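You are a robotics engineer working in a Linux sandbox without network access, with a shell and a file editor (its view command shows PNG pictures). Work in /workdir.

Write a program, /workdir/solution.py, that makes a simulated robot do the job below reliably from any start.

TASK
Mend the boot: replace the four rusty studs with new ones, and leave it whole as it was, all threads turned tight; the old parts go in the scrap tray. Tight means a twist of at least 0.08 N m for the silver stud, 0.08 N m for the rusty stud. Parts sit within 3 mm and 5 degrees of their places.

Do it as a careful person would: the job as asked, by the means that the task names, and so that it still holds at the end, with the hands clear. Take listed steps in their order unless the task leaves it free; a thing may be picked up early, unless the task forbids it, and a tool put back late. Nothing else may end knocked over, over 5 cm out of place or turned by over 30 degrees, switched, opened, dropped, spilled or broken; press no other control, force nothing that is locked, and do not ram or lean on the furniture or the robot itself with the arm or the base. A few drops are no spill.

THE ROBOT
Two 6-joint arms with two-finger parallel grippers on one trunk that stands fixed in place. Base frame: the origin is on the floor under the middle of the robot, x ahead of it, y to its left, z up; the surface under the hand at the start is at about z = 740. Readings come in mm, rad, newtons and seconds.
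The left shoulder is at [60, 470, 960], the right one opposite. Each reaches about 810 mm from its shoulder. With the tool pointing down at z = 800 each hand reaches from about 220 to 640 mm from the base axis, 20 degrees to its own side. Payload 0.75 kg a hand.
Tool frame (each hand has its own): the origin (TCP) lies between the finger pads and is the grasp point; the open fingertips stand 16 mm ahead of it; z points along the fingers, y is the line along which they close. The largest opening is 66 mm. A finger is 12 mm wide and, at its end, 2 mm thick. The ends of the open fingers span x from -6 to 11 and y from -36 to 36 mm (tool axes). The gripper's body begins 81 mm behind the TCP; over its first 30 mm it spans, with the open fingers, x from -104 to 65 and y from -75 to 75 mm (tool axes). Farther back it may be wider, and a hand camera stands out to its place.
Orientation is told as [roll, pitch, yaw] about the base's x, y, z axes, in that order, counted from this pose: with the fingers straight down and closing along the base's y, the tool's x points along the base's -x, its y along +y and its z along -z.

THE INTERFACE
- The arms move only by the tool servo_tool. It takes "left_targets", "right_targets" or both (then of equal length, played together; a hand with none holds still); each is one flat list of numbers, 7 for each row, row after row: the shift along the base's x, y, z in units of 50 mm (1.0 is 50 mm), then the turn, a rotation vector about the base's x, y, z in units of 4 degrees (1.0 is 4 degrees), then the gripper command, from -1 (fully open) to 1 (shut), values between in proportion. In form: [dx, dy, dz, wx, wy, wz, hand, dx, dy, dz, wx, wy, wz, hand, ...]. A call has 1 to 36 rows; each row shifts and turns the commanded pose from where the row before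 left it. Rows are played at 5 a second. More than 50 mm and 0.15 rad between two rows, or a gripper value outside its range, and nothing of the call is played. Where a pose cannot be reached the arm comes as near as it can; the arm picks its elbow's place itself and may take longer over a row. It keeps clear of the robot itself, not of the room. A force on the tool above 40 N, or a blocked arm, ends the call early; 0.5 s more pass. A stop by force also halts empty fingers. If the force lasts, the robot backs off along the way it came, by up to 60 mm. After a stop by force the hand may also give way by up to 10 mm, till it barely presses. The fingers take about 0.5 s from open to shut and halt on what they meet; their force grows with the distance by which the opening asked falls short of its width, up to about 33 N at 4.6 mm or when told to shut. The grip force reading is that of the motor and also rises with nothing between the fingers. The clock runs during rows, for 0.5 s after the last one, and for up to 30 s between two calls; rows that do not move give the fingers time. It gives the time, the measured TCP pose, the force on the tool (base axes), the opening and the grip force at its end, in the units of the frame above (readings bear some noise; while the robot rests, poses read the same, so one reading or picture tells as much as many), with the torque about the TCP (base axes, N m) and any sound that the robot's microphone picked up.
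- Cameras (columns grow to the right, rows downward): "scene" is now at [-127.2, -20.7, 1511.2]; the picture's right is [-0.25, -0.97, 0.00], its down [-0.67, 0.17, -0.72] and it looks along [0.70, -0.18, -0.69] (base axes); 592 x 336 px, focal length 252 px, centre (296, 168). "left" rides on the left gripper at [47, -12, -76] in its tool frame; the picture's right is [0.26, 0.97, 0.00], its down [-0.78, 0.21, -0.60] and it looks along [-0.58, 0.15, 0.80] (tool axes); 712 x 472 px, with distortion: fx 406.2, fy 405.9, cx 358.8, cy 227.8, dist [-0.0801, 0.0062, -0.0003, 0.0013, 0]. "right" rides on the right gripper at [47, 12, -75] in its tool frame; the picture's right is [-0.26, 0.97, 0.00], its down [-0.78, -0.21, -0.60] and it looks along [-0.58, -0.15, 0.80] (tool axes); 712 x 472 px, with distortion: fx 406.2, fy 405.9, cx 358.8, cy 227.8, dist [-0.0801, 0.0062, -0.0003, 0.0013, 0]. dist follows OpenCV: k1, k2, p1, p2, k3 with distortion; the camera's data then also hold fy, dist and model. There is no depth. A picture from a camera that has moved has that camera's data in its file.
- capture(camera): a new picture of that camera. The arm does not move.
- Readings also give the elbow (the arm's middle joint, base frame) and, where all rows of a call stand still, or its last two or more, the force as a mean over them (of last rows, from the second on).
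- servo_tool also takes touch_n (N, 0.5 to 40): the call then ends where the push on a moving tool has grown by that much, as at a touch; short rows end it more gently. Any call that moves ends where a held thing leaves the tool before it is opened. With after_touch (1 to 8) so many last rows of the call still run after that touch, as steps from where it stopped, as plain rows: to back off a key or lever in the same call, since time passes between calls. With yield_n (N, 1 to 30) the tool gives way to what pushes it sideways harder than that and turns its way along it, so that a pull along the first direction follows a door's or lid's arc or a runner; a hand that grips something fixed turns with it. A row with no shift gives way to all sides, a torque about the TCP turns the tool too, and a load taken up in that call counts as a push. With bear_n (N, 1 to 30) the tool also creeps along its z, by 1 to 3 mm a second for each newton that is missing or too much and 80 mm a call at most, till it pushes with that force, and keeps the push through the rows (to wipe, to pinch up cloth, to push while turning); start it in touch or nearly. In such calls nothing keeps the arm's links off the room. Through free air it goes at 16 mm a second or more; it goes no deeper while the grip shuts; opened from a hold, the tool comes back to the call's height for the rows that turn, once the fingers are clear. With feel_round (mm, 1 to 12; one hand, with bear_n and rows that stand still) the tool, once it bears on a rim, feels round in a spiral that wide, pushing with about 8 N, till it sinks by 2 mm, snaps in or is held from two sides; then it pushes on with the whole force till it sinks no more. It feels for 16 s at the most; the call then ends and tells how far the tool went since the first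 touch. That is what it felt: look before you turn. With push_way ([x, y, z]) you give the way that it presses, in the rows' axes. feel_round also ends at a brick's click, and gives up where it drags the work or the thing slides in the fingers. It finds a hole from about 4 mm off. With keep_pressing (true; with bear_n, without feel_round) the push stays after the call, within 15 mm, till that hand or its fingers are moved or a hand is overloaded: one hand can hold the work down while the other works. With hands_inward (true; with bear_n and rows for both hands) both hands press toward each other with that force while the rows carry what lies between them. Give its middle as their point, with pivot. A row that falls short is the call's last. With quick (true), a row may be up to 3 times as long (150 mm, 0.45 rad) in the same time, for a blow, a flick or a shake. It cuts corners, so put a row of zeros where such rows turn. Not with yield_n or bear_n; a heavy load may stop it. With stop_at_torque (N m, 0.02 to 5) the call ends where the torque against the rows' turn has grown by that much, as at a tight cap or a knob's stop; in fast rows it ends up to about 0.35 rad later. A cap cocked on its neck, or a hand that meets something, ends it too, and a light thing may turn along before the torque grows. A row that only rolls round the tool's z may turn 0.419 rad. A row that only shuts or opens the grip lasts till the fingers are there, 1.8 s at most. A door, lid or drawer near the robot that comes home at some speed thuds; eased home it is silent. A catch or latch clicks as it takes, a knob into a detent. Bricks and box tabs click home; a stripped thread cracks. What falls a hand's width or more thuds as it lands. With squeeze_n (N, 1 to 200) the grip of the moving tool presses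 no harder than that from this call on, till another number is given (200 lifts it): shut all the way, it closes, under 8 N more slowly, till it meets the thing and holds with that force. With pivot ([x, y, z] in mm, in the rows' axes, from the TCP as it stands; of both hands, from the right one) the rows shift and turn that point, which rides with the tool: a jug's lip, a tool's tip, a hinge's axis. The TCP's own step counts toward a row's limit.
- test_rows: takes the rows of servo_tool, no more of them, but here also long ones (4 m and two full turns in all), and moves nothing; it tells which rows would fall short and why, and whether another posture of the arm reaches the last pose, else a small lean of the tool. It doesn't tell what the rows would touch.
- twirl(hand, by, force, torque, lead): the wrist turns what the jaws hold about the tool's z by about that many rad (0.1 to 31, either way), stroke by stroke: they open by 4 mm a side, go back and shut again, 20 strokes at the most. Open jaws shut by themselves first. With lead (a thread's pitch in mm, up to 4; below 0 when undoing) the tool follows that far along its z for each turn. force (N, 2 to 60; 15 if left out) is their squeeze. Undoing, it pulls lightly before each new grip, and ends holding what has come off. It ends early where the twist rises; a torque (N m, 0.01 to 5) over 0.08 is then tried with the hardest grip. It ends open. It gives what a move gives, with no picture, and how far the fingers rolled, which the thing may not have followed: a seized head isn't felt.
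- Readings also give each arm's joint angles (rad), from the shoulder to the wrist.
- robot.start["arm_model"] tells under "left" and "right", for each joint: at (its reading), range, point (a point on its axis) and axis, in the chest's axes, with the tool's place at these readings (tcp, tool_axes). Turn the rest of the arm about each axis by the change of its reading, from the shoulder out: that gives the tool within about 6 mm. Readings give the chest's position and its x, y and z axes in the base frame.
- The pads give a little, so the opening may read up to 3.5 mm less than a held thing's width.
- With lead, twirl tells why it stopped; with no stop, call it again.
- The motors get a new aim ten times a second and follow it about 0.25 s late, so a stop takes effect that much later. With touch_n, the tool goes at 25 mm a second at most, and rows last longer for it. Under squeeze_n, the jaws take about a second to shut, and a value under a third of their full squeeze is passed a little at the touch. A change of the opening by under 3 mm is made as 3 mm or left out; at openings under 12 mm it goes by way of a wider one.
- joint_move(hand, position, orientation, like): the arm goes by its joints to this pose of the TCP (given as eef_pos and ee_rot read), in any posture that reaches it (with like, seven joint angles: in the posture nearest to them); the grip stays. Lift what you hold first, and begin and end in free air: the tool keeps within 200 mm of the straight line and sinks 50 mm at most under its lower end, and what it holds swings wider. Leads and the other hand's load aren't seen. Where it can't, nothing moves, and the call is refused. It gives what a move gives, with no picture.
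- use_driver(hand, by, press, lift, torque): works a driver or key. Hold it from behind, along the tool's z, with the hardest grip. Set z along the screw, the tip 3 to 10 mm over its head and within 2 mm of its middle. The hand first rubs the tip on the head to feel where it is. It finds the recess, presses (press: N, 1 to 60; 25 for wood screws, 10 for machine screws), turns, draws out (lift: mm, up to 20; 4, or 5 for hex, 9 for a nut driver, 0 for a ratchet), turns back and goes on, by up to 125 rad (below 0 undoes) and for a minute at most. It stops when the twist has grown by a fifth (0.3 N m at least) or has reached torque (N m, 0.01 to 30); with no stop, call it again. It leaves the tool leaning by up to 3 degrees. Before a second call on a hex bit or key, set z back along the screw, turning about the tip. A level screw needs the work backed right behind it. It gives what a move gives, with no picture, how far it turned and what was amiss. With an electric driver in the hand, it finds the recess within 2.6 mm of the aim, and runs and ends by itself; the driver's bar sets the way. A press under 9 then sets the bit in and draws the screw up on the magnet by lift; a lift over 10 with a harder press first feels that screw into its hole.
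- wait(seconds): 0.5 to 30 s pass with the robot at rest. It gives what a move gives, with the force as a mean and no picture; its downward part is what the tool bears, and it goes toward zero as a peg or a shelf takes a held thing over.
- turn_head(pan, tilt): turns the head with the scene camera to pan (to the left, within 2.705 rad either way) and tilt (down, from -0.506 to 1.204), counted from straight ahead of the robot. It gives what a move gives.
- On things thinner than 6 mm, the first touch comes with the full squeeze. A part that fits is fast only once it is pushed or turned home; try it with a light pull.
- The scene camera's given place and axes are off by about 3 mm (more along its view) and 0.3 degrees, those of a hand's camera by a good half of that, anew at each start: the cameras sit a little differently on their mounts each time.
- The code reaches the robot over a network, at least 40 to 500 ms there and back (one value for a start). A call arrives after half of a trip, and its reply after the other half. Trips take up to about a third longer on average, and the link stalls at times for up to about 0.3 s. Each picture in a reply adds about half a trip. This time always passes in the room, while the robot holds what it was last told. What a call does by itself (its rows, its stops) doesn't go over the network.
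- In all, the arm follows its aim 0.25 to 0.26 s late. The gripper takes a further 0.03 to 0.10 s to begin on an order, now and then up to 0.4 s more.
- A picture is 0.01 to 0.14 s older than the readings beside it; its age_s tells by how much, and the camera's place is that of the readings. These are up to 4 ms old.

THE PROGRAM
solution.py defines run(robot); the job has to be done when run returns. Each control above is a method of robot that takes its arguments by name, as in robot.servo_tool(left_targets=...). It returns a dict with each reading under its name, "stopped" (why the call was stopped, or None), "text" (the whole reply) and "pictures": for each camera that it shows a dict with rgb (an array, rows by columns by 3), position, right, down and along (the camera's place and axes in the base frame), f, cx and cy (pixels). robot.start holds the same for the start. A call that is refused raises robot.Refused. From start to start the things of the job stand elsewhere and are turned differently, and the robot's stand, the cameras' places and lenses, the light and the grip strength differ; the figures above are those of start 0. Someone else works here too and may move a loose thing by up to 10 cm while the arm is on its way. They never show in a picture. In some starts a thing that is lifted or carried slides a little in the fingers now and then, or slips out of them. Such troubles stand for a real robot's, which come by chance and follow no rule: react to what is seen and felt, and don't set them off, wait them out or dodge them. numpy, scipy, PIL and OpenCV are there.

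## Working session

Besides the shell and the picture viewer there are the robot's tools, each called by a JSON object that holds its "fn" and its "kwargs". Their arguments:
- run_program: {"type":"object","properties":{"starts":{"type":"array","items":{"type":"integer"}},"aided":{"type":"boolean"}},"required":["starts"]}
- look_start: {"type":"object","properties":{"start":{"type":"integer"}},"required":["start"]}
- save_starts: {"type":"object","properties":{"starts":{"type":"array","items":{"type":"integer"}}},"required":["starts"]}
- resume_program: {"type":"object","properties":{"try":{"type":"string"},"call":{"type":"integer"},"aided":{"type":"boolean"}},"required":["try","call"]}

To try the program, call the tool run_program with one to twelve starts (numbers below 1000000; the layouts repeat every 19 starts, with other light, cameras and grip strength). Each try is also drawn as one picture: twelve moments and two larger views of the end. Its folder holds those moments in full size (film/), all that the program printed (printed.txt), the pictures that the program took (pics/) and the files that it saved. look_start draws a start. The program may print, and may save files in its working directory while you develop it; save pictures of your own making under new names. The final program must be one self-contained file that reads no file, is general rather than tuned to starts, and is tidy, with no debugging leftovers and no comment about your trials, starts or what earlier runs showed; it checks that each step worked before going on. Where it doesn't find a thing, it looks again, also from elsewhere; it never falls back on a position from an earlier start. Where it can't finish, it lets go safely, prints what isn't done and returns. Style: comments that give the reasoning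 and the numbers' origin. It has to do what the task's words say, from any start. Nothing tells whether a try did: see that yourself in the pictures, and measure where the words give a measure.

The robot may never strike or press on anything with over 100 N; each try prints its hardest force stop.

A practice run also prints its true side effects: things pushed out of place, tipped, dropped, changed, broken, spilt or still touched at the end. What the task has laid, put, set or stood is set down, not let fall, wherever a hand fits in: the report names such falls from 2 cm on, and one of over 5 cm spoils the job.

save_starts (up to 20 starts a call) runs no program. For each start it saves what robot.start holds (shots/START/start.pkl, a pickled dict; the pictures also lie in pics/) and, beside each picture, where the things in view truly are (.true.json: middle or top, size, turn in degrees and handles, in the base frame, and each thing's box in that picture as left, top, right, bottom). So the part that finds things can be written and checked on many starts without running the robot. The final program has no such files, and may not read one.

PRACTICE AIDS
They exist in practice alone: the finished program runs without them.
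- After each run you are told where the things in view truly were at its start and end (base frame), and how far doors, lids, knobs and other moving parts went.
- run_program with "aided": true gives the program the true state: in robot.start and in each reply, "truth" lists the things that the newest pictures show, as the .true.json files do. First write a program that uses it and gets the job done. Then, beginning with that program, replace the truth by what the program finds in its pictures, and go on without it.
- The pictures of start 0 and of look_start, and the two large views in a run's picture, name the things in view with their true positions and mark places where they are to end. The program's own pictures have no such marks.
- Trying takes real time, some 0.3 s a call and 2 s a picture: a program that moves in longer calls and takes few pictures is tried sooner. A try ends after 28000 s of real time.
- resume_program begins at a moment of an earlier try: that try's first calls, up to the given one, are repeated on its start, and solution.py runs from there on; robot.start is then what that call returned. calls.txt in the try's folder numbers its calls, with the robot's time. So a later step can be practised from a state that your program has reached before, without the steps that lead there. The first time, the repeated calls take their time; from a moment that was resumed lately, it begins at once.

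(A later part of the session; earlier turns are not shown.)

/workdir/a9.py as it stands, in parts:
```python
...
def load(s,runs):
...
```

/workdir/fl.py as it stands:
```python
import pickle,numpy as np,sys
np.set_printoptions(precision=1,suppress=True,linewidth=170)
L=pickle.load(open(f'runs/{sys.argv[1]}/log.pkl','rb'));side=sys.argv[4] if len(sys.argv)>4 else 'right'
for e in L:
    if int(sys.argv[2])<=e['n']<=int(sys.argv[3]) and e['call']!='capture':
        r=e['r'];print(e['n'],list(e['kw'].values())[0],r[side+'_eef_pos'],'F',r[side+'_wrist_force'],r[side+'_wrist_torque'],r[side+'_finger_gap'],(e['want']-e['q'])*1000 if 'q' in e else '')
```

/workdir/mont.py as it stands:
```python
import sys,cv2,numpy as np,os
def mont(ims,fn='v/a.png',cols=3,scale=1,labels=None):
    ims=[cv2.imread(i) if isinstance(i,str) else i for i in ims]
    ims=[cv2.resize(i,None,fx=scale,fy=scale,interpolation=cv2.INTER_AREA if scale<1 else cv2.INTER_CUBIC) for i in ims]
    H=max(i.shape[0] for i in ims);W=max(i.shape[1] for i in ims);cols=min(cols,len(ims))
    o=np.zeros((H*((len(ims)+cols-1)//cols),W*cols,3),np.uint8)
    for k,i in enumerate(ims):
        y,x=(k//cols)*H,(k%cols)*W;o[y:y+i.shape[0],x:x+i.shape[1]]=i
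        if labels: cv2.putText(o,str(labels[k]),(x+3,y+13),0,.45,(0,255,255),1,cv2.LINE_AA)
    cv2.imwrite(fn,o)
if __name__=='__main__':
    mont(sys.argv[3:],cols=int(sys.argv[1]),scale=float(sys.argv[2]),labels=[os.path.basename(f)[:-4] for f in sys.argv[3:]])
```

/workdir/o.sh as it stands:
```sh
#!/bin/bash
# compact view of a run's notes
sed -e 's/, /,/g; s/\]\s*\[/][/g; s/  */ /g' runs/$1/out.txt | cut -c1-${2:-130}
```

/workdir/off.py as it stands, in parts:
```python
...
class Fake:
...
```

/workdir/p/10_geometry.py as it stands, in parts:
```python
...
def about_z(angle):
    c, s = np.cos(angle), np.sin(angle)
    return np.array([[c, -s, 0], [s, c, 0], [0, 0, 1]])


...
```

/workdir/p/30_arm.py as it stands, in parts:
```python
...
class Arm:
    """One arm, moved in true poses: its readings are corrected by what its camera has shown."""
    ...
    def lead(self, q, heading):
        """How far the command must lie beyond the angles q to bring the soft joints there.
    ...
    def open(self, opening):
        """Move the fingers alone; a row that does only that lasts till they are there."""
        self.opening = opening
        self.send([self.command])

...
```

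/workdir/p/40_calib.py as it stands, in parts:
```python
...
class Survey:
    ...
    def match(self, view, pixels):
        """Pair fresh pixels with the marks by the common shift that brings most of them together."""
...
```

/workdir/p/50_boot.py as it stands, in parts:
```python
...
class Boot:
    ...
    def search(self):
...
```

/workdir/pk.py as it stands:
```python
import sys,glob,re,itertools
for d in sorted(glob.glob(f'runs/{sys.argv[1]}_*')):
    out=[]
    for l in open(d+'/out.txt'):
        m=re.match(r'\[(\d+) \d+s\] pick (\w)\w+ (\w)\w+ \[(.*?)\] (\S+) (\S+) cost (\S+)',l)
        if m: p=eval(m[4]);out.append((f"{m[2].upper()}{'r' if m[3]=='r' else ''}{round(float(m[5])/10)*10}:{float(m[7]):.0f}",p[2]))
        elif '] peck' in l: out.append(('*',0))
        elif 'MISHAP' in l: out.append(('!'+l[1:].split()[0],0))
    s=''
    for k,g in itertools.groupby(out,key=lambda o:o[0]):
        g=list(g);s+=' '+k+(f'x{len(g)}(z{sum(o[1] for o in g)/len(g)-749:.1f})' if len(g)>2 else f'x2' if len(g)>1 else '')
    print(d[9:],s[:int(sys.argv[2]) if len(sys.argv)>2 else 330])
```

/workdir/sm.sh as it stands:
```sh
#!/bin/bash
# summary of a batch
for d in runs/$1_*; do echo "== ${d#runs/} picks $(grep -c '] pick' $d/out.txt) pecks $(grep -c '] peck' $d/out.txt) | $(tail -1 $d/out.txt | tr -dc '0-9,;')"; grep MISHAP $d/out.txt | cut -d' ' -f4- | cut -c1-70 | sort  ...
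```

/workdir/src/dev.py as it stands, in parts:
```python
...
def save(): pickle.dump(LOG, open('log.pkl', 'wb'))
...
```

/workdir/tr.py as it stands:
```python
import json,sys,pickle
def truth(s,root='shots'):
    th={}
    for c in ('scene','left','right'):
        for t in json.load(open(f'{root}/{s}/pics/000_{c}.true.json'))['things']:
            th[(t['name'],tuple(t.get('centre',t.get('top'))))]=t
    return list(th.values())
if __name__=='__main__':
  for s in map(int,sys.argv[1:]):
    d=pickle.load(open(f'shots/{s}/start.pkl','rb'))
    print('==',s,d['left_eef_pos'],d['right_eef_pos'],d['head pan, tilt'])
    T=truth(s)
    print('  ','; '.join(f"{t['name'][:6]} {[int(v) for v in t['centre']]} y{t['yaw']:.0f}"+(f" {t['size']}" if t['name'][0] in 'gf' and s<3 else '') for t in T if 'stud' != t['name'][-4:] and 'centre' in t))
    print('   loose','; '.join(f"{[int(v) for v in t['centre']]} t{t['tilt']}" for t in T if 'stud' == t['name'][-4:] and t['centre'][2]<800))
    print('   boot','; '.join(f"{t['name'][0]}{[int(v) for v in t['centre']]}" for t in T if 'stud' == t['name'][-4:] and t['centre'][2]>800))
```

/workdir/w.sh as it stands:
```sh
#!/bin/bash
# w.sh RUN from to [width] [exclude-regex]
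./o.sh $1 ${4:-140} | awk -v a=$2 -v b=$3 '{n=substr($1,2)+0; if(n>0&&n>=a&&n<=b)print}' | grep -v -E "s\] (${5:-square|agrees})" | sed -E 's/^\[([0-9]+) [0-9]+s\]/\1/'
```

{"fn": "run_program", "kwargs": {"starts": [57,58,60,61,63,64,67,68,69,70,72,74], "aided": true}}

```text
start 57: the program ran to its end; ended at 2258 s after 1209 calls; force stops 1, the hardest at 40 N; side effects: none; picture: runs/025_start57/film.png
truly, at the start (base frame, mm): football boot middle [573.0, -343.0, 803.0], turned -172.0 degrees; silver stud middle [702.0, 125.0, 750.0], turned 106.0 degrees; silver stud middle [522.0, 102.0, 758.0], turned -76.0 degrees; silver stud middle [551.0, -318.0, 871.0], turned -172.0 degrees; silver stud middle [519.0, 201.0, 758.0], turned 7.0 degrees; silver stud middle [696.0, 189.0, 750.0], turned 131.0 degrees; silver stud middle [511.0, -381.0, 871.0], turned -172.0 degrees; rusty stud middle [658.0, -308.0, 871.0], turned -172.0 degrees; rusty stud middle [664.0, -353.0, 871.0], turned -172.0 degrees; rusty stud middle [559.0, -373.0, 871.0], turned -172.0 degrees; rusty stud middle [503.0, -323.0, 871.0], turned -172.0 degrees; scrap top [595.0, -50.0, 744.0], turned -31.0 degrees; green stud block middle [585.0, 160.0, 749.0], turned -90.0 degrees; scrap tray middle [595.0, -50.0, 755.0], turned -31.0 degrees
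truly, at the end (base frame, mm): football boot middle [563.0, -350.0, 803.0], turned -174.0 degrees; silver stud middle [548.0, -379.0, 871.0], turned -68.0 degrees; silver stud middle [654.0, -364.0, 871.0], turned 111.0 degrees; silver stud middle [306.0, -700.0, 750.0], turned 33.0 degrees; silver stud middle [499.0, -385.0, 871.0], turned -174.0 degrees; rusty stud middle [593.0, -75.0, 754.0], turned -2.0 degrees; rusty stud middle [592.0, -32.0, 753.0], turned -138.0 degrees; rusty stud middle [566.0, -62.0, 753.0], turned -92.0 degrees; rusty stud middle [624.0, -73.0, 753.0], turned -78.0 degrees; scrap top [595.0, -51.0, 744.0], turned -30.0 degrees
real s 2498 cpu 141

start 58: the program ran to its end; ended at 1795 s after 959 calls; force stops 0; side effects: none; picture: runs/025_start58/film.png
truly, at the start (base frame, mm): football boot middle [505.0, -266.0, 803.0], turned -174.0 degrees; silver stud middle [502.0, 97.0, 758.0], turned -85.0 degrees; silver stud middle [651.0, 152.0, 749.0], turned -73.0 degrees; silver stud middle [491.0, 260.0, 750.0], turned -49.0 degrees; silver stud middle [443.0, -302.0, 871.0], turned -174.0 degrees; rusty stud middle [591.0, -233.0, 871.0], turned -174.0 degrees; rusty stud middle [597.0, -279.0, 871.0], turned -174.0 degrees; rusty stud middle [491.0, -296.0, 871.0], turned -174.0 degrees; rusty stud middle [436.0, -245.0, 871.0], turned -174.0 degrees; scrap top [527.0, -72.0, 744.0], turned 17.0 degrees; scrap tray middle [527.0, -72.0, 755.0], turned 17.0 degrees; green stud block middle [535.0, 160.0, 749.0], turned -90.0 degrees
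truly, at the end (base frame, mm): football boot middle [502.0, -278.0, 803.0], turned 179.0 degrees; silver stud middle [591.0, -257.0, 871.0], turned -95.0 degrees; silver stud middle [436.0, -248.0, 871.0], turned -82.0 degrees; silver stud middle [435.0, -306.0, 871.0], turned 179.0 degrees; scrap top [530.0, -71.0, 744.0], turned 17.0 degrees; green stud block middle [535.0, 160.0, 749.0], turned -90.0 degrees
real s 1960 cpu 73

start 60: the program ran to its end; ended at 2246 s after 1097 calls; force stops 0; side effects: none; picture: runs/025_start60/film.png
truly, at the start (base frame, mm): football boot middle [484.0, -104.0, 803.0], turned -146.0 degrees; silver stud middle [601.0, 199.0, 749.0], turned -169.0 degrees; silver stud middle [454.0, -91.0, 871.0], turned -146.0 degrees; silver stud middle [509.0, 221.0, 749.0], turned 125.0 degrees; silver stud middle [445.0, -165.0, 871.0], turned -146.0 degrees; rusty stud middle [546.0, -36.0, 871.0], turned -146.0 degrees; rusty stud middle [571.0, -74.0, 871.0], turned -146.0 degrees; rusty stud middle [485.0, -137.0, 871.0], turned -146.0 degrees; rusty stud middle [413.0, -117.0, 871.0], turned -146.0 degrees; scrap top [605.0, 117.0, 744.0], turned -97.0 degrees
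truly, at the end (base frame, mm): football boot middle [475.0, -128.0, 803.0], turned -152.0 degrees; silver stud middle [403.0, -134.0, 871.0], turned -67.0 degrees; silver stud middle [446.0, -112.0, 871.0], turned -152.0 degrees; silver stud middle [430.0, -185.0, 871.0], turned -152.0 degrees; rusty stud middle [586.0, 120.0, 753.0], turned 82.0 degrees; rusty stud middle [567.0, 145.0, 753.0], turned -108.0 degrees; rusty stud middle [610.0, 135.0, 753.0], turned -20.0 degrees; rusty stud middle [595.0, 97.0, 753.0], turned 12.0 degrees; scrap top [603.0, 121.0, 744.0], turned -94.0 degrees; green stud block middle [615.0, 315.0, 749.0], turned -83.0 degrees
real s 2580 cpu 102

start 61: the program ran to its end; ended at 1809 s after 1027 calls; force stops 0; side effects: none; picture: runs/025_start61/film.png
truly, at the start (base frame, mm): football boot middle [525.0, -294.0, 803.0], turned -177.0 degrees; silver stud middle [610.0, 272.0, 750.0], turned -163.0 degrees; silver stud middle [505.0, 185.0, 750.0], turned 162.0 degrees; silver stud middle [520.0, 135.0, 758.0], turned -19.0 degrees; silver stud middle [688.0, 137.0, 749.0], turned -83.0 degrees; silver stud middle [461.0, -327.0, 871.0], turned -177.0 degrees; rusty stud middle [613.0, -266.0, 871.0], turned -177.0 degrees; rusty stud middle [616.0, -312.0, 871.0], turned -177.0 degrees; rusty stud middle [509.0, -323.0, 871.0], turned -177.0 degrees; rusty stud middle [457.0, -269.0, 871.0], turned -177.0 degrees; scrap top [619.0, -75.0, 744.0], turned 6.0 degrees; green stud block middle [585.0, 160.0, 749.0], turned -90.0 degrees; scrap tray middle [619.0, -75.0, 755.0], turned 6.0 degrees
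truly, at the end (base frame, mm): football boot middle [520.0, -302.0, 803.0], turned -179.0 degrees; silver stud middle [453.0, -274.0, 871.0], turned 32.0 degrees; silver stud middle [609.0, -323.0, 871.0], turned 81.0 degrees; scrap top [626.0, -77.0, 744.0], turned 8.0 degrees
real s 2141 cpu 85

start 63: the program ran to its end; ended at 1890 s after 953 calls; force stops 0; side effects: none; picture: runs/025_start63/film.png
truly, at the start (base frame, mm): football boot middle [494.0, -272.0, 803.0], turned -143.0 degrees; silver stud middle [521.0, 72.0, 749.0], turned -3.0 degrees; silver stud middle [413.0, 175.0, 749.0], turned -119.0 degrees; silver stud middle [463.0, -260.0, 871.0], turned -143.0 degrees; silver stud middle [461.0, 253.0, 750.0], turned -100.0 degrees; silver stud middle [558.0, 127.0, 762.0], turned -95.0 degrees; silver stud middle [458.0, -335.0, 871.0], turned -143.0 degrees; rusty stud middle [552.0, -201.0, 871.0], turned -143.0 degrees; rusty stud middle [579.0, -237.0, 871.0], turned -143.0 degrees; rusty stud middle [496.0, -305.0, 871.0], turned -143.0 degrees; rusty stud middle [423.0, -289.0, 871.0], turned -143.0 degrees; scrap top [517.0, -6.0, 744.0], turned -90.0 degrees; scrap tray middle [517.0, -6.0, 755.0], turned -90.0 degrees; green stud block middle [528.0, 157.0, 749.0], turned -95.0 degrees
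truly, at the end (base frame, mm): football boot middle [481.0, -269.0, 803.0], turned -139.0 degrees; silver stud middle [412.0, -290.0, 871.0], turned 5.0 degrees; silver stud middle [564.0, -228.0, 871.0], turned -135.0 degrees; rusty stud middle [537.0, -25.0, 753.0], turned 99.0 degrees; rusty stud middle [506.0, -4.0, 753.0], turned 29.0 degrees; rusty stud middle [522.0, 26.0, 753.0], turned 137.0 degrees; rusty stud middle [492.0, 27.0, 753.0], turned -75.0 degrees; scrap top [514.0, 5.0, 744.0], turned -91.0 degrees; green stud block middle [528.0, 158.0, 749.0], turned -95.0 degrees
real s 2025 cpu 84

start 64: the program ran to its end; ended at 1818 s after 1019 calls; force stops 0; side effects: none; picture: runs/025_start64/film.png
truly, at the start (base frame, mm): football boot middle [527.0, -189.0, 803.0], turned 142.0 degrees; silver stud middle [650.0, 302.0, 758.0], turned 115.0 degrees; silver stud middle [473.0, 198.0, 750.0], turned -83.0 degrees; silver stud middle [686.0, 225.0, 750.0], turned -21.0 degrees; silver stud middle [457.0, -171.0, 871.0], turned 142.0 degrees; rusty stud middle [612.0, -225.0, 871.0], turned 142.0 degrees; rusty stud middle [584.0, -261.0, 871.0], turned 142.0 degrees; rusty stud middle [492.0, -125.0, 871.0], turned 142.0 degrees; scrap top [531.0, 87.0, 744.0], turned 76.0 degrees; scrap tray middle [531.0, 87.0, 755.0], turned 76.0 degrees
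truly, at the end (base frame, mm): football boot middle [511.0, -217.0, 803.0], turned 134.0 degrees; rusty stud middle [512.0, 52.0, 754.0], turned 62.0 degrees; rusty stud middle [529.0, 81.0, 753.0], turned 111.0 degrees; rusty stud middle [504.0, 84.0, 753.0], turned -152.0 degrees; rusty stud middle [563.0, 63.0, 753.0], turned 80.0 degrees; scrap top [534.0, 84.0, 744.0], turned 75.0 degrees; green stud block middle [585.0, 260.0, 749.0], turned -90.0 degrees
real s 2071 cpu 109

start 67: the program ran to its end; ended at 1491 s after 822 calls; force stops 0; side effects: none; picture: runs/025_start67/film.png
truly, at the start (base frame, mm): football boot middle [355.0, -230.0, 803.0], turned 173.0 degrees; silver stud middle [586.0, 218.0, 758.0], turned -42.0 degrees; silver stud middle [341.0, -200.0, 871.0], turned 173.0 degrees; silver stud middle [612.0, 163.0, 757.0], turned 170.0 degrees; silver stud middle [589.0, 92.0, 758.0], turned 59.0 degrees; silver stud middle [286.0, -251.0, 871.0], turned 173.0 degrees; rusty stud middle [446.0, -218.0, 871.0], turned 173.0 degrees; rusty stud middle [441.0, -263.0, 871.0], turned 173.0 degrees; rusty stud middle [334.0, -256.0, 871.0], turned 173.0 degrees; rusty stud middle [293.0, -194.0, 871.0], turned 173.0 degrees; scrap top [554.0, -53.0, 744.0], turned 85.0 degrees; scrap tray middle [554.0, -53.0, 755.0], turned 85.0 degrees; green stud block middle [549.0, 152.0, 749.0], turned -87.0 degrees
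truly, at the end (base frame, mm): football boot middle [346.0, -253.0, 803.0], turned 170.0 degrees; silver stud middle [430.0, -291.0, 871.0], turned -52.0 degrees; silver stud middle [286.0, -213.0, 871.0], turned -31.0 degrees; silver stud middle [333.0, -222.0, 871.0], turned 170.0 degrees; silver stud middle [323.0, -277.0, 871.0], turned -108.0 degrees; silver stud middle [438.0, -246.0, 871.0], turned 37.0 degrees; silver stud middle [275.0, -270.0, 871.0], turned 170.0 degrees; rusty stud middle [546.0, -34.0, 753.0], turned 50.0 degrees; scrap top [552.0, -55.0, 744.0], turned 85.0 degrees
real s 1606 cpu 68

start 68: the program ran to its end; ended at 1756 s after 935 calls; force stops 0; side effects: none; picture: runs/025_start68/film.png
truly, at the start (base frame, mm): football boot middle [533.0, -334.0, 803.0], turned -170.0 degrees; silver stud middle [511.0, -11.0, 749.0], turned -129.0 degrees; silver stud middle [569.0, 48.0, 758.0], turned -177.0 degrees; silver stud middle [636.0, 167.0, 750.0], turned 106.0 degrees; silver stud middle [473.0, -374.0, 871.0], turned -170.0 degrees; rusty stud middle [625.0, -342.0, 871.0], turned -170.0 degrees; rusty stud middle [520.0, -365.0, 871.0], turned -170.0 degrees; scrap top [564.0, -134.0, 744.0], turned -60.0 degrees; green stud block middle [535.0, 110.0, 749.0], turned -90.0 degrees; scrap tray middle [564.0, -134.0, 755.0], turned -60.0 degrees
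truly, at the end (base frame, mm): football boot middle [525.0, -329.0, 803.0], turned -168.0 degrees; silver stud middle [455.0, -315.0, 871.0], turned 117.0 degrees; silver stud middle [618.0, -333.0, 871.0], turned -131.0 degrees; scrap top [566.0, -123.0, 744.0], turned -61.0 degrees
real s 2017 cpu 70

start 69: the program ran to its end; ended at 1418 s after 814 calls; force stops 0; side effects: none; picture: runs/025_start69/film.png
truly, at the start (base frame, mm): football boot middle [486.0, -314.0, 803.0], turned -171.0 degrees; silver stud middle [464.0, -289.0, 871.0], turned -171.0 degrees; silver stud middle [425.0, -352.0, 871.0], turned -171.0 degrees; rusty stud middle [571.0, -278.0, 871.0], turned -171.0 degrees; rusty stud middle [577.0, -323.0, 871.0], turned -171.0 degrees; rusty stud middle [472.0, -344.0, 871.0], turned -171.0 degrees; rusty stud middle [416.0, -295.0, 871.0], turned -171.0 degrees; scrap top [531.0, -92.0, 744.0], turned 42.0 degrees
truly, at the end (base frame, mm): football boot middle [479.0, -319.0, 803.0], turned -172.0 degrees; silver stud middle [409.0, -299.0, 871.0], turned -25.0 degrees; silver stud middle [417.0, -357.0, 871.0], turned -172.0 degrees; scrap top [535.0, -84.0, 744.0], turned 41.0 degrees
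real s 1513 cpu 82

start 70: the program ran to its end; ended at 1810 s after 1007 calls; force stops 0; side effects: none; picture: runs/025_start70/film.png
truly, at the start (base frame, mm): football boot middle [454.0, -190.0, 803.0], turned -164.0 degrees; silver stud middle [465.0, 233.0, 758.0], turned 7.0 degrees; silver stud middle [429.0, -168.0, 871.0], turned -164.0 degrees; silver stud middle [649.0, 249.0, 749.0], turned -84.0 degrees; silver stud middle [566.0, 193.0, 762.0], turned -85.0 degrees; silver stud middle [398.0, -237.0, 871.0], turned -164.0 degrees; rusty stud middle [533.0, -143.0, 871.0], turned -164.0 degrees; rusty stud middle [546.0, -187.0, 871.0], turned -164.0 degrees; rusty stud middle [444.0, -222.0, 871.0], turned -164.0 degrees; rusty stud middle [382.0, -181.0, 871.0], turned -164.0 degrees; scrap top [603.0, 35.0, 744.0], turned -109.0 degrees; green stud block middle [532.0, 217.0, 749.0], turned -85.0 degrees; scrap tray middle [603.0, 35.0, 755.0], turned -109.0 degrees
truly, at the end (base frame, mm): football boot middle [445.0, -203.0, 803.0], turned -167.0 degrees; silver stud middle [374.0, -189.0, 871.0], turned 109.0 degrees; silver stud middle [434.0, -234.0, 871.0], turned -50.0 degrees; silver stud middle [422.0, -179.0, 871.0], turned -167.0 degrees; silver stud middle [538.0, -205.0, 871.0], turned 4.0 degrees; silver stud middle [527.0, -160.0, 871.0], turned -27.0 degrees; silver stud middle [387.0, -246.0, 871.0], turned -167.0 degrees; rusty stud middle [567.0, 21.0, 754.0], turned 131.0 degrees; rusty stud middle [596.0, 26.0, 754.0], turned -179.0 degrees; rusty stud middle [575.0, 58.0, 754.0], turned 75.0 degrees; rusty stud middle [611.0, 58.0, 753.0], turned -118.0 degrees; scrap top [604.0, 38.0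, 744.0], turned -110.0 degrees; green stud block middle [532.0, 218.0, 749.0], turned -84.0 degrees
real s 2018 cpu 99

start 72: the program ran to its end; ended at 2788 s after 1195 calls; force stops 1, the hardest at 40 N; side effects: none; picture: runs/025_start72/film.png
truly, at the start (base frame, mm): football boot middle [588.0, -245.0, 803.0], turned 168.0 degrees; silver stud middle [632.0, 264.0, 750.0], turned -98.0 degrees; silver stud middle [577.0, -214.0, 871.0], turned 168.0 degrees; silver stud middle [507.0, 103.0, 750.0], turned 106.0 degrees; silver stud middle [544.0, 275.0, 758.0], turned 91.0 degrees; silver stud middle [518.0, -260.0, 871.0], turned 168.0 degrees; rusty stud middle [680.0, -240.0, 871.0], turned 168.0 degrees; rusty stud middle [671.0, -285.0, 871.0], turned 168.0 degrees; rusty stud middle [565.0, -269.0, 871.0], turned 168.0 degrees; rusty stud middle [529.0, -203.0, 871.0], turned 168.0 degrees; scrap top [470.0, 15.0, 744.0], turned -62.0 degrees; scrap tray middle [470.0, 15.0, 755.0], turned -62.0 degrees; green stud block middle [539.0, 211.0, 749.0], turned -81.0 degrees
truly, at the end (base frame, mm): football boot middle [579.0, -284.0, 803.0], turned 156.0 degrees; silver stud middle [651.0, -342.0, 871.0], turned 171.0 degrees; silver stud middle [574.0, -251.0, 871.0], turned 156.0 degrees; scrap top [471.0, 16.0, 744.0], turned -61.0 degrees; green stud block middle [539.0, 211.0, 749.0], turned -81.0 degrees
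real s 3053 cpu 120

start 74: the program ran to its end; ended at 2059 s after 1124 calls; force stops 0; side effects: none; picture: runs/025_start74/film.png
truly, at the start (base frame, mm): football boot middle [580.0, -276.0, 803.0], turned -161.0 degrees; silver stud middle [586.0, 214.0, 758.0], turned 180.0 degrees; silver stud middle [542.0, 224.0, 750.0], turned -142.0 degrees; silver stud middle [554.0, -255.0, 871.0], turned -161.0 degrees; silver stud middle [583.0, 87.0, 758.0], turned -83.0 degrees; silver stud middle [485.0, 174.0, 758.0], turned 40.0 degrees; silver stud middle [526.0, -325.0, 871.0], turned -161.0 degrees; rusty stud middle [657.0, -225.0, 871.0], turned -161.0 degrees; rusty stud middle [672.0, -269.0, 871.0], turned -161.0 degrees; rusty stud middle [572.0, -308.0, 871.0], turned -161.0 degrees; rusty stud middle [508.0, -270.0, 871.0], turned -161.0 degrees; scrap top [595.0, -39.0, 744.0], turned -26.0 degrees; green stud block middle [541.0, 149.0, 749.0], turned -89.0 degrees; scrap tray middle [595.0, -39.0, 755.0], turned -26.0 degrees
truly, at the end (base frame, mm): football boot middle [564.0, -286.0, 803.0], turned -160.0 degrees; silver stud middle [492.0, -282.0, 871.0], turned 36.0 degrees; silver stud middle [538.0, -266.0, 871.0], turned -160.0 degrees; rusty stud middle [582.0, -51.0, 753.0], turned 146.0 degrees; rusty stud middle [568.0, -28.0, 754.0], turned 156.0 degrees; rusty stud middle [608.0, -35.0, 753.0], turned -54.0 degrees; scrap top [599.0, -40.0, 744.0], turned -25.0 degrees
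real s 2508 cpu 76
```

```bash
cd /workdir; ./sm.sh 025; python pk.py 025
```

```text
== 025_start57 picks 10 pecks 6 | 3,0;1;4,0,0
 1 a new stud has slipped away
 1 stopped in row 2 (right hand): the force on the tool passed its limit 
== 025_start58 picks 10 pecks 4 | 4,0;0;4,0,0
== 025_start60 picks 12 pecks 4 | 4,0;0;4,0,0
== 025_start61 picks 10 pecks 4 | 4,0;0;4,0,0
== 025_start63 picks 10 pecks 5 | 4,0;0;4,0,0
 3 the tray has been moved
== 025_start64 picks 10 pecks 4 | 4,0;0;4,0,0
 1 the tray has been moved
== 025_start67 picks 8 pecks 5 | 4,0;0;4,0,0
== 025_start68 picks 9 pecks 4 | 4,0;0;4,0,0
== 025_start69 picks 9 pecks 4 | 4,0;0;4,0,0
== 025_start70 picks 11 pecks 4 | 4,0;0;4,0,0
== 025_start72 picks 6 pecks 3 | 3,0;1;4,0,0
 1 stopped in row 9 (right hand): the force on the tool passed its limit 
 1 the tray has been moved
== 025_start74 picks 8 pecks 4 | 4,0;0;4,0,0
start57  L180:3 R90:1 R40:-1 *x4(z-749.0) L0:1 R40:-1 * L0:1 R40:-1 !824 L120:5 R40:-1 !898 R40:-2 *
start58  L0:1 R40:-1 * L120:2 R90:1 R40:-1 * L90:2 R40:1 R40:-1 * L120:2 R40:-1 *
start60  Lr40:0 L40:1 R40:-1 * Lr40:0 L120:2 R40:-1 * Lr40:0 L90:2 R40:-0 * Lr40:0 L90:3 R30:-1 *
start61  L180:3 R90:1 R40:-1 * L90:5 R40:-1 * L120:3 R90:1 R40:-1 * L0:1 R40:-1 *
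start63  L180:3 R90:1 R40:-1 * L0:3 R40:-1 * L90:2 !600 R40:-1 * L90:5 R90:1 !822 !826 R40:-1 *x2
start64  L0:1 R40:-1 * L180:3 R120:2 R40:-1 * L120:2 R90:1 !697 R40:-1 * L120:2 R40:-1 *
start67  L0:2 R40:-1 *x2 L0:1 R40:-1 * L0:1 R40:-1 * L40:3 R40:-1 *
start68  L0:2 R40:-1 * L180:3 R90:1 R40:-1 * L40:1 R40:-1 * L120:2 R40:-1 *
start69  L40:3 R40:-1 * L90:2 R40:-1 * L40:4 R40:-1 * L180:4 R90:1 R40:-1 *
start70  L0:3 R40:-1 * Lr40:0 L90:2 R40:-1 * Lr40:0 L90:2 R40:-1 * Lr40:0 L0:1 R40:-1 *
start72  L0:1 R40:-1 * !554 L120:2 !618 R40:-1 * L90:2 R40:-1 *
start74  L0:1 R40:-1 * L0:2 R40:-1 * L0:1 R40:-1 * L0:1 R40:-1 *
```

```bash
cd /workdir && X="square|agrees"; ./w.sh 025_start57 790 826 160 $X; python fl.py 025_start57 806 824
```

```text
790 feel 4.0 [0.3,-0.41,-2.6] -0.05 17.6
791 feel 6.0 [0.37,0.22,-4.23] 0.25 17.6
792 feel 8.0 [-0.02,0.23,-4.72] 3.02 17.6
793 feel 10.0 [-0.0,0.22,-4.79] 4.75 17.6
793 put left cost 0.25 [355.4,-51.05,750.14] 37.1 [-2.13,-1.06,1.14] up [-0.66,0.0,-0.75]
805 survey right new [358.0,-50.0,740.0] 150 [801,803,805] ([349.0,-52.0,750.0],38,0.83)
805 pick right new [349.04,-51.86,749.61] 38.3 0.83 cost -0.89 axis [0.01,-0.0,-1.0] up [-0.61,0.0,-0.79] ('s',[355,-54,749],-29,39)
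808 aim [-0.99,0.07,0.0] 1.11 True
812 grip 0.82 16.9 [2.68,0.19,13.07] 2.04
814 in hand [2.68,0.0,13.07][0.01,-0.0,-1.0] -> [2.76,-0.36,13.03][-0.01,0.01,-1.0] 0.83 16.9 tilt 36.84 ('s',[356,-51,774],-27,38)
817 sight [0.27,-0.35,-1.54] 0.97 h 0.0 n 6.24 ('s',[557,-370,905],47,1)
817 in hand [2.76,-0.0,13.03][-0.01,0.0,-1.0] -> [3.01,-0.3,13.57][-0.04,0.02,-1.0] 0.94 16.6 tilt 1.73 ('s',[557,-370,905],47,1)
822 feel 2.0 [-0.77,-0.1,-1.28] 0.44 16.6
823 feel 4.0 [-0.91,-0.22,-2.07] -0.21 16.6
824 STOP servo_tool stopped in row 2 (right hand): the held thing left the tool; the commanded pose is now the measured one
824 SOUND ['heard: thud']
824 MISHAP a new stud has slipped away
806 14 [343.7, -45.4, 806.2] F [-0.2, -0.4, 1.0] [-0.04, -0.05, 0.02] 26.9 [-5.3  6.1 -3.5  6.7 -2.6 -6.1]
807 8 [343.5, -46.8, 782.8] F [-0.9, -3.2, 1.1] [-0.11, -0.04, -0.06] 26.9 [-3.   1.5 -5.8  4.1  1.5 -6.9]
809 6 [343.4, -46.5, 768.9] F [-2.4, -5.3, 2.0] [-0.02, -0.03, -0.01] 26.9 [-2.8  0.4 -0.3 -0.5 -3.6  0.5]
810 7 [343.2, -46.9, 760.2] F [-2.5, -3.7, 2.8] [-0.08, -0.01, -0.16] 26.9 [-2.8 -1.9  2.6 -5.2 -7.4  4.7]
811 2 [343.7, -46.6, 760.5] F [-0.5, 0.1, -2.9] [-0.09, -0.02, -0.05] 26.9 [-2.1 -2.6  5.7 -7.1 -9.2  5.6]
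812 1 [344.6, -44.9, 760.7] F [1.3, 5.7, 0.1] [-0.12, -0.01, -0.13] 16.9 
813 9 [346.1, -43.5, 785.8] F [1.4, 3.7, -3.9] [0.13, -0.02, 0.14] 16.9 [ 3.  -2.4  6.3 -4.   3.2  9. ]
815 1 [346.6, -43.6, 786.3] F [1.4, 5.9, -4.2] [0.09, 0.06, 0.08] 16.6 
816 25 [558.0, -366.3, 917.0] F [0.8, 1.1, 2.1] [-0.08, 0.17, 0.02] 16.6 [ 1.3 -5.2  5.3  2.4  0.7 -1.7]
818 6 [552.3, -374.7, 907.3] F [8.6, 1.9, -0.8] [-0.07, 0.15, 0.04] 16.6 [-0.   3.4 -4.9  4.5  5.2 -1.7]
819 5 [553.1, -374.9, 898.2] F [-0.2, -0.3, 1.4] [-0.08, 0.14, 0.02] 16.6 [ 3.5  0.1  2.  -2.8  0.   3.6]
820 6 [552.3, -375.5, 894.8] F [-1.7, -0.2, 2.1] [0.07, 0.04, 0.02] 16.6 [ 2.8  1.4 -3.2  1.3  2.7 -0.3]
821 2 [552.1, -374.3, 894.6] F [-4.6, -1.8, 0.7] [0.01, 0.03, 0.02] 16.6 [ 0.2 -1.2 -1.8  0.4  1.2 -2.7]
822 2 [551.4, -374.4, 893.3] F [-6.3, -1.0, 0.9] [-0.01, -0.2, -0.01] 16.6 
823 2 [551.3, -374.5, 892.5] F [-4.5, -1.4, 0.6] [-0.06, 0.08, 0.07] 16.6 
824 2 [551.5, -373.3, 888.7] F [-3.9, -1.5, -0.9] [0.07, -0.13, 0.0] 0.0 
```

```bash
cd /workdir && X="square|agrees"; ./w.sh 025_start72 545 560 200 $X; python fl.py 025_start72 550 556;  ./w.sh 025_start72 1020 1200 200 "square|agrees|feel|sight|take|turn" | head -14
```

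```text
546 sight [-0.28,-0.25,0.1] 1.0 h 4.26 n 5.68 ('r',[658,-326,876],31,0)
547 take 0.92 16.5 [0.07,-0.63,0.1]
548 turn 2.1 [0.13,1.28,0.21][-9.1,1.2,-0.2] -0.08 16.5
549 feel 2.0 [-0.1,0.07,0.18] -5.93 16.5
552 sight [-0.34,-0.32,0.18] 1.06 h 4.57 n 6.02 ('r',[657,-326,876],149,0)
553 take 1.22 16.5 [0.94,-0.46,0.39]
554 STOP servo_tool stopped in row 9 (right hand): the force on the tool passed its limit at 40 N (the readings are from after the stop); the commanded pose is now the measured one
554 MISHAP stopped in row 9 (right hand): the force on the tool passed its limit at 40 N (the readings are from after the stop); the commanded pose is now the measured one
550 1 [656.4, -329.9, 890.7] F [-1.2, 1.0, -1.1] [0.17, 0.1, 0.07] 16.5 
551 18 [654.9, -326.0, 889.6] F [-9.7, -5.0, 0.7] [-0.02, -0.12, 0.08] 29.7 [ 0.9 -0.5  3.7  1.6 -3.8  1.7]
553 1 [655.0, -325.7, 889.5] F [1.1, 0.7, 1.3] [-0.15, 0.16, -0.07] 16.5 
554 16 [654.3, -328.7, 891.6] F [-1.4, -1.1, -0.8] [0.1, -0.15, 0.02] 16.5 
555 1 [654.3, -329.1, 891.6] F [-1.2, -0.3, -1.1] [0.07, -0.09, 0.0] 29.7 
556 8 [653.9, -328.7, 922.9] F [1.9, 0.7, -3.9] [0.0, -0.16, 0.02] 29.7 [-1.  -7.2  3.3  0.1 -5.6  7.7]
1044 put right cost 0.58 [478.6,40.59,750.89] 29.15 [-0.91,-2.03,-2.48] up [-0.51,0.0,-0.86]
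1055 survey right rusty [471.0,13.0,740.0] 190 [1051,1053,1055] ([499.0,3.0,752.0],39,1.09) ([443.0,20.0,751.0],38,1.09) ([478.0,40.0,751.0],37,1.08) ([470.0,5.0,752.0],36,0.83)
1064 survey left new [538.0,196.0,740.0] 280 [1060,1062,1064] ([469.0,247.0,756.0],85,0.48)
1070 survey left new [490.0,288.0,740.0] 280 [1066,1068,1070] ([573.0,261.0,756.0],98,0.45)
1076 survey left new [490.0,96.0,740.0] 280 [1072,1074,1076] ([466.0,233.0,749.0],6,0.44) ([475.0,171.0,760.0],125,0.43)
1082 survey left new [680.0,288.0,740.0] 280 [1078,1080,1082]
1088 survey left new [680.0,96.0,740.0] 280 [1084,1086,1088] ([503.0,97.0,748.0],48,0.45)
1094 survey left new [300.0,288.0,740.0] 280 [1090,1092,1094]
1100 survey left new [300.0,96.0,740.0] 280 [1096,1098,1100]
1106 survey left new [490.0,480.0,740.0] 280 [1102,1104,1106]
1114 survey right new [490.0,-96.0,740.0] 280 [1110,1112,1114]
1122 survey left new [680.0,480.0,740.0] 280 [1118,1120,1122]
1130 survey right new [680.0,-96.0,740.0] 280 [1126,1128,1130]
1138 survey left new [300.0,480.0,740.0] 280 [1134,1136,1138]
```

```bash
cd /workdir && cat > cr.py <<'E'
import pickle,numpy as np,sys,glob,re
for d in sorted(glob.glob(f'runs/{sys.argv[1]}*')):
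    L=pickle.load(open(d+'/log.pkl','rb'));B=[(e['n'],*t['centre'][:2],t['yaw']) for e in L for t in e['r'].get('truth') or [] if 'boot' in t['name']]
    B=np.array(B);B[:,3]=np.degrees(np.unwrap(np.radians(B[:,3])));ev=[]
    for l in open(d+'/out.txt'):
        m=re.match(r'\[(\d+) \d+s\] (approach rusty|peck 0|put|STOP|locate)',l)
        if m: ev.append((int(m[1]),m[2],l))
    at=lambda n:B[min(np.searchsorted(B[:,0],n),len(B)-1),1:]
    s=''
    for i,(n,k,l) in enumerate(ev):
        nx=lambda key:next((e[0] for e in ev[i+1:] if e[1]==key),B[-1,0])
        f=lambda a,b:','.join(f'{x:.0f}' for x in at(b)-at(a))
        if k=='approach rusty': s+=f" |t{float(l.split('] ')[2].split()[1]):.0f} U{f(n,nx('put'))}"
        if k=='peck 0': s+=f" S{f(n,nx('STOP')-4)} T{f(nx('STOP')-4,nx('locate'))}"
    print(d[14:],s,'=',(B[-1]-B[0])[1:])
E
python cr.py 025
```

```text
57  |t35 U-2,-1,0 S0,5,1 T0,0,0 |t35 U-1,-4,-2 S1,-2,-1 T0,0,0 |t1 U-4,-2,-1 S0,0,0 T0,0,0 |t1 U-1,-1,1 = [-10.  -7.  -2.]
58  |t14 U0,-1,0 S3,1,0 T2,0,-1 |t1 U-3,-7,-3 S-2,-5,-3 T0,0,0 |t1 U0,0,0 S-1,-1,0 T0,0,0 |t1 U-1,-1,0 S0,1,0 T0,0,0 = [ -3. -12.  -7.]
60  |t42 U-8,-8,0 S0,1,-1 T0,0,0 |t38 U1,-13,-6 S3,0,0 T0,0,0 |t1 U0,0,0 S-1,-1,0 T0,0,0 |t1 U-2,-1,0 S-1,-3,1 T0,1,0 = [ -9. -24.  -6.]
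61  |t28 U0,-1,0 S-1,2,1 T0,0,0 |t21 U0,-2,-1 S-2,-5,-2 T0,0,0 |t1 U-1,0,0 S0,-1,0 T-1,0,0 |t1 U1,0,0 S0,0,0 T0,0,0 = [-5. -8. -2.]
63  |t14 U-1,-1,-1 S0,0,0 T1,0,0 |t1 U-4,2,2 S-7,3,3 T0,0,0 |t1 U0,0,0 S0,0,0 T0,0,0 |t1 U-1,0,0 S-1,0,0 T0,0,0 = [-13.   3.   4.]
64  |t35 U0,-5,-2 S1,-14,-7 T0,0,0 |t1 U-4,-1,1 S-3,0,1 T0,0,0 |t1 U-2,-1,-1 S-5,-4,-3 T0,0,0 |t1 U0,0,0 S-3,-3,2 T0,0,0 = [-16. -28.  -8.]
67  |t1 U0,0,0 S2,-12,-6 T-1,0,0 |t1 U-1,-2,-1 S0,-1,0 T-1,0,0 |t1 U-2,-3,1 S-3,-4,2 T0,0,0 |t1 U0,0,0 S-2,-2,0 T0,0,0 = [ -9. -23.  -3.]
68  |t21 U0,0,0 S-4,7,3 T0,0,0 |t18 U-1,-1,0 S0,0,0 T0,0,0 |t1 U0,0,-1 S-1,-1,0 T-1,0,0 |t1 U0,0,0 S-1,0,0 T0,0,0 = [-8.  5.  2.]
69  |t1 U0,1,0 S-2,1,1 T0,0,0 |t1 U0,0,0 S-2,-5,-3 T0,0,0 |t1 U0,0,0 S0,0,0 T0,0,0 |t1 U-1,0,0 S-1,-1,1 T0,0,0 = [-7. -5. -1.]
70  |t21 U-1,-1,0 S0,1,0 T0,0,0 |t11 U-1,-4,-1 S-1,-5,-3 T-1,0,0 |t1 U-1,-1,0 S0,0,0 T0,0,-1 |t1 U0,0,0 S-1,-3,1 T-1,0,0 = [ -9. -13.  -3.]
72  |t42 U-4,-13,-6 S2,-1,-1 T3,-3,-3 |t38 U-4,-7,-3 |t35 U0,0,0 S1,-13,-2 T0,-1,0 |t1 U-4,-1,2 S-3,0,1 T0,0,0 |t1 U-1,0,0 = [ -9. -39. -12.]
74  |t42 U-2,1,1 S-5,11,3 T1,2,-1 |t42 U-2,-11,-4 S2,-3,-2 T0,1,0 |t1 U-1,-1,0 S0,-3,0 T-1,0,0 |t1 U-1,-1,0 S-5,-7,3 T0,0,0 = [-16. -10.   1.]
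```

```bash
cd /workdir && n=$(grep -m1 "peck 1" runs/025_start67/out.txt | cut -c2- | cut -d' ' -f1); ./w.sh 025_start67 $n $((n+42)) 120 "square|feel"; python fl.py 025_start67 $((n+8)) $((n+32))
```

```text
207 peck 1 0.66 [-0.54,-0.61,8.19] 3.72 ('s',[446,-218,876],40,0)
208 turn -0.8 [-0.36,-0.24,-0.06][-3.1,-2.3,1.7] 0.03 16.6
214 sight [-0.87,0.3,0.33] 1.01 h 4.21 n 5.87 ('s',[446,-218,876],-5,0)
216 take 1.45 16.6 [-0.08,-0.13,-0.1]
217 turn -5.6 [0.66,-2.84,0.22][4.3,2.5,-0.1] 0.06 16.6
219 sight [0.4,-2.4,0.39] 0.96 h 3.6 n 4.98 ('s',[446,-220,875],37,0)
221 take 0.75 16.6 [-0.62,-0.21,0.5]
222 turn -5.6 [0.99,-4.97,-0.07][1.7,0.4,-0.2] 0.04 16.6
224 sight [0.31,-4.33,-0.94] 0.91 h 3.0 n 4.09 ('s',[447,-224,875],75,0)
226 take 0.55 17.0 [-0.05,0.02,-0.06]
227 turn -5.6 [0.74,-1.64,0.32][4.8,3.1,-0.5] 0.06 17.0
229 sight [0.24,-1.13,-0.15] 0.99 h 1.95 n 3.2 ('s',[447,-226,874],114,0)
231 take 1.18 16.6 [-0.5,-0.58,0.26]
232 turn -5.6 [0.74,-5.95,0.03][0.0,-0.3,0.0] 0.01 16.6
234 sight [0.69,-5.24,0.28] 0.81 h 1.16 n 2.31 ('s',[448,-231,873],174,0)
236 take 1.53 16.6 [-0.01,-0.7,0.8]
237 turn -5.6 [0.19,-5.36,0.13][-0.8,-2.1,0.0] 0.08 16.6
239 sight [0.42,-5.3,-0.27] 0.89 h 0.53 n 1.42 ('s',[448,-236,872],-133,0)
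241 take 0.82 17.0 [0.51,-0.12,0.41]
242 turn -5.6 [0.6,-3.68,0.03][1.2,-0.9,0.5] 0.06 17.0
244 sight [1.03,-2.81,1.0] 0.86 h -0.29 n 0.53 ('s',[449,-239,872],-93,0)
246 take 1.18 16.6 [-0.3,-0.17,0.68]
247 turn -2.04 [1.04,0.67,0.23][6.5,3.9,-0.3] 0.03 16.6
249 sight [0.68,0.11,0.71] 1.15 h -0.21 n 0.2 ('s',[449,-239,872],151,0)
215 2 [442.2, -217.3, 887.9] F [4.4, 3.8, -1.6] [0.07, 0.02, 0.02] 29.4 [ 2.  -1.8  1.8  2.6 -3.5  4.2]
216 1 [441.7, -216.1, 887.9] F [4.3, 3.2, -0.2] [0.23, 0.04, 0.03] 16.6 
217 17 [443.6, -220.6, 887.4] F [4.3, 2.5, -0.1] [0.02, -0.01, 0.06] 16.6 [ 5.2  0.6 -2.8  1.9 -2.7  5.1]
218 19 [440.8, -215.1, 888.6] F [3.4, 1.9, -2.4] [0.08, -0.12, -0.02] 29.4 [-2.4  2.9 -0.4 -0.3 -1.4 -4.2]
220 2 [442.2, -217.9, 887.8] F [6.0, 4.6, -0.1] [-0.07, 0.18, -0.04] 29.4 [-1.4  0.3  1.7  2.4  0.2 -2. ]
221 1 [442.5, -218.5, 887.9] F [7.7, 4.4, 0.6] [-0.1, 0.14, -0.01] 16.6 
222 17 [444.6, -224.8, 887.1] F [1.7, 0.4, -0.2] [0.02, -0.16, 0.04] 16.6 [ 9.   1.3 -5.1  3.1 -3.3  6.5]
223 19 [442.5, -217.5, 886.8] F [-2.7, -2.7, -0.6] [0.08, 0.05, -0.03] 29.4 [-1.3 -3.1  5.6  1.  -4.   0.4]
225 2 [442.9, -222.3, 886.3] F [5.4, 5.3, -0.6] [-0.02, 0.1, -0.06] 29.4 [-0.9 -3.9  6.2  0.4 -5.6 -1.3]
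226 1 [442.5, -222.7, 886.3] F [7.8, 5.7, 0.3] [0.06, 0.23, -0.01] 17.0 
227 17 [444.4, -226.1, 885.9] F [4.8, 3.1, -0.5] [-0.09, 0.13, 0.06] 17.0 [ 3.8  0.1 -1.7  0.5 -0.6  5.3]
228 19 [442.7, -221.8, 886.3] F [-0.7, 0.2, 0.1] [-0.07, 0.12, 0.02] 29.8 [-1.5 -2.9  6.   0.3 -6.6  0.4]
230 2 [443.5, -224.8, 886.2] F [6.4, 4.7, -0.7] [-0.07, 0.14, 0.01] 29.8 [ 1.7  1.7 -1.9  1.8  2.9  4.1]
231 1 [443.4, -224.4, 886.2] F [5.8, 3.9, 0.1] [0.12, 0.1, 0.03] 16.6 
232 17 [445.5, -231.6, 885.5] F [0.0, -0.3, 0.0] [0.16, -0.23, 0.01] 16.6 [10.7  2.9 -7.4  3.  -3.5  5.2]
233 19 [444.0, -223.3, 885.7] F [-1.4, 0.0, 0.8] [-0.06, 0.14, -0.01] 29.8 [-0.7 -2.5  4.3  2.8 -0.7 -1.7]
235 2 [443.9, -230.4, 886.5] F [5.9, 4.8, -1.2] [-0.14, 0.13, 0.04] 29.4 [ 2.2  2.9 -1.9  1.5  0.7  3.8]
236 1 [443.6, -229.9, 886.5] F [2.9, 1.5, -0.1] [0.13, -0.09, -0.04] 16.6 
237 17 [445.4, -236.7, 885.9] F [-0.8, -2.1, 0.0] [-0.03, -0.01, 0.08] 16.6 [ 8.7  2.  -5.5  3.8 -6.6  6.9]
238 19 [444.1, -228.7, 885.2] F [1.3, 0.9, 0.1] [-0.05, 0.09, -0.01] 29.4 [-1.3 -2.   2.6  3.4 -0.7 -0.6]
```

```bash
cd /workdir && cat > tq.py <<'E'
import pickle,numpy as np,sys
np.set_printoptions(precision=0,suppress=True,linewidth=170)
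L=pickle.load(open(f'runs/{sys.argv[1]}/log.pkl','rb'));q0=None
for e in L:
    if int(sys.argv[2])<=e['n']<=int(sys.argv[3]) and 'q' in e:
        q0=e['q'] if q0 is None else q0
        print(e['n'],'q',(e['q']-q0)[:5]*1e3,'cmd',(e['cmd']-q0)[:5]*1e3,'h',e['heading'][:5],'trim',e['trim'][0,:5]*1e3,e['trim'][1,:5]*1e3)
E
python tq.py 025_start67 208 238 | sed 's/\.//g; s/  */ /g'
```

```text
208 q [0 0 0 0 0] cmd [ 2 -6 -2 -1 -11] h [ 0 0 0 -1 -1] trim [-0 1 -1 2 -1] [ 1 -0 4 -1 -1]
213 q [ 5 2 9 -7 21] cmd [ 9 -6 8 -13 24] h [ 1 0 1 -1 1] trim [-0 1 -1 2 -1] [ 1 -0 4 -1 -1]
215 q [ 5 -3 8 -15 25] cmd [ 11 -36 8 -15 24] h [ 1 -1 0 -1 0] trim [-0 1 -1 -0 -1] [ 1 -0 3 -1 -1]
217 q [ 3 -4 11 -28 23] cmd [ 11 -36 8 -25 23] h [0 0 0 1 1] trim [-0 1 -1 1 -1] [ 2 -0 3 -1 -1]
218 q [ 10 -7 12 -12 20] cmd [ 12 -36 8 -13 21] h [ 1 0 0 -1 1] trim [-0 1 -1 1 -1] [ 2 -0 3 -1 -1]
220 q [ 4 -7 15 -14 16] cmd [ -0 -36 17 -13 12] h [-1 0 1 0 -1] trim [-0 1 -1 1 -1] [ 1 -0 3 -1 -2]
222 q [ -6 -9 20 -27 17] cmd [ -0 -36 17 -22 16] h [0 0 0 1 1] trim [-1 1 -1 1 -0] [ 1 -0 4 -1 -2]
223 q [ 4 -2 11 -13 18] cmd [ 6 -10 3 -13 17] h [ 1 1 -1 -1 1] trim [-1 1 -1 1 -0] [ 1 -0 4 -1 -2]
225 q [ -5 -7 21 -14 16] cmd [-10 -43 28 -13 6] h [-1 -1 1 0 -1] trim [-1 1 1 1 -0] [ 1 -1 4 -1 -3]
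227 q [ -8 -12 31 -29 6] cmd [-10 -43 28 -28 6] h [0 0 0 1 1] trim [-1 -1 1 1 -3] [ 1 -1 7 -1 -3]
228 q [ -4 -7 21 -13 15] cmd [ -3 -16 15 -13 10] h [ 1 1 -1 -1 1] trim [-1 -1 1 1 -3] [ 1 -1 7 -1 -3]
230 q [-10 -13 32 -14 5] cmd [-12 -45 34 -13 1] h [-1 -1 1 0 -1] trim [-1 -1 3 2 -3] [-0 -2 7 -1 -6]
232 q [-21 -17 40 -25 3] cmd [-12 -45 34 -21 -2] h [0 0 0 1 1] trim [-1 -1 3 2 -2] [-0 -2 6 -1 -6]
233 q [ -8 -8 25 -15 8] cmd [ -6 -18 19 -13 6] h [ 1 1 -1 -1 1] trim [-1 -1 3 2 -2] [-0 -2 6 -1 -6]
235 q [-21 -21 44 -14 2] cmd [-22 -51 45 -11 -3] h [-1 -1 1 1 -1] trim [-1 -1 4 3 -2] [-0 -3 6 -1 -6]
237 q [-29 -24 50 -27 3] cmd [-22 -51 45 -21 -5] h [0 0 0 1 1] trim [ 0 1 4 3 -1] [-0 -3 5 -0 -6]
238 q [-17 -15 39 -16 3] cmd [-17 -25 33 -12 0] h [ 1 1 -1 -1 1] trim [ 0 1 4 3 -1] [-0 -3 5 -0 -6]
```

```bash
cd /workdir && cat > cr2.py <<'E'
exec(open('off.py').read())
import re
rows=[]
for d in sorted(glob.glob('runs/02[45]*')):
    L=pickle.load(open(d+'/log.pkl','rb'));E={e['n']:e for e in L};A=Arm(Fake(0),'right');tilt=0;cmd=None;T={}
    for l in open(d+'/out.txt'):
        m=re.match(r'\[(\d+) \d+s\] +(approach|turn|take) (.*)',l)
        if not m: continue
        if m[2]=='approach': tilt=float(l.split('] ')[2].split()[1])
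        elif m[2]=='take': tk=eval(re.search(r'\[.*\]',m[3])[0])
        elif abs(float(m[3].split()[0]))>1.5: T[int(m[1])]=(tilt,float(m[3].split()[0]),eval(re.search(r'\[.*?\]',m[3])[0]),tk)
    for e in L:
        if e['n'] in T and not e['r']['stopped'] and E[e['n']-1]['call']!='capture':
            A.reply=E[e['n']-1]['r'];q=A.joints;A.trim=e['trim'];b=cmd-q-A.lead(q,np.zeros(6));t,a,off,tk=T[e['n']]
            off=np.array(off)@about_z(q[0]);rows.append([t,a,*off,*b[:5]*1e3,*tk,int(d.split('start')[1]),e['n']])
        if 'cmd' in e: cmd=e['cmd']
R=np.array(rows);np.save('v/cr.npy',R)
for nm,m in (('t1',R[:,0]<3),('t<30',(R[:,0]>3)&(R[:,0]<30)),('t>30',R[:,0]>30)):
    for s in (1,-1):
        r=R[m&(R[:,1]*s>0)];print(nm,s,len(r),'mean',r[:,2:5].mean(0),'sd',r[:,2:5].std(0))
        for k,(nn,mm) in enumerate((('up',r[:,6]<-5),('down',r[:,6]>5))): print('    ',nn,mm.sum(),r[mm,2:5].mean(0),r[mm,2:5].std(0))
E
python cr2.py
```

```text
t1 1 366 mean [ 0.03  0.23 -0.  ] sd [0.6  0.53 0.45]
     up 208 [-0.14  0.27  0.11] [0.72 0.66 0.54]
     down 158 [ 0.25  0.17 -0.15] [0.28 0.26 0.18]
t1 -1 336 mean [-0.43 -0.29  0.11] sd [0.78 0.87 0.23]
     up 197 [-0.73 -0.32  0.19] [0.83 1.11 0.22]
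     down 139 [-0.01 -0.24 -0.01] [0.42 0.31 0.18]
t<30 1 259 mean [0.47 1.16 0.06] sd [0.54 0.8  0.29]
     up 25 [0.34 1.05 0.16] [0.5  1.04 0.41]
     down 234 [0.48 1.17 0.05] [0.54 0.77 0.27]
t<30 -1 229 mean [-0.15 -0.74  0.04] sd [0.63 0.99 0.27]
     up 31 [-0.36 -0.78  0.1 ] [0.95 1.12 0.26]
     down 198 [-0.12 -0.74  0.03] [0.56 0.97 0.27]
t>30 1 328 mean [ 0.57  1.21 -0.  ] sd [0.84 1.34 0.41]
     up 104 [ 0.35  1.14 -0.06] [0.87 1.49 0.45]
     down 224 [0.67 1.24 0.03] [0.81 1.26 0.38]
t>30 -1 282 mean [-0.45 -0.51  0.08] sd [0.71 1.48 0.39]
     up 31 [-0.44 -0.72  0.06] [0.97 2.3  0.31]
     down 251 [-0.45 -0.48  0.08] [0.67 1.34 0.4 ]
```

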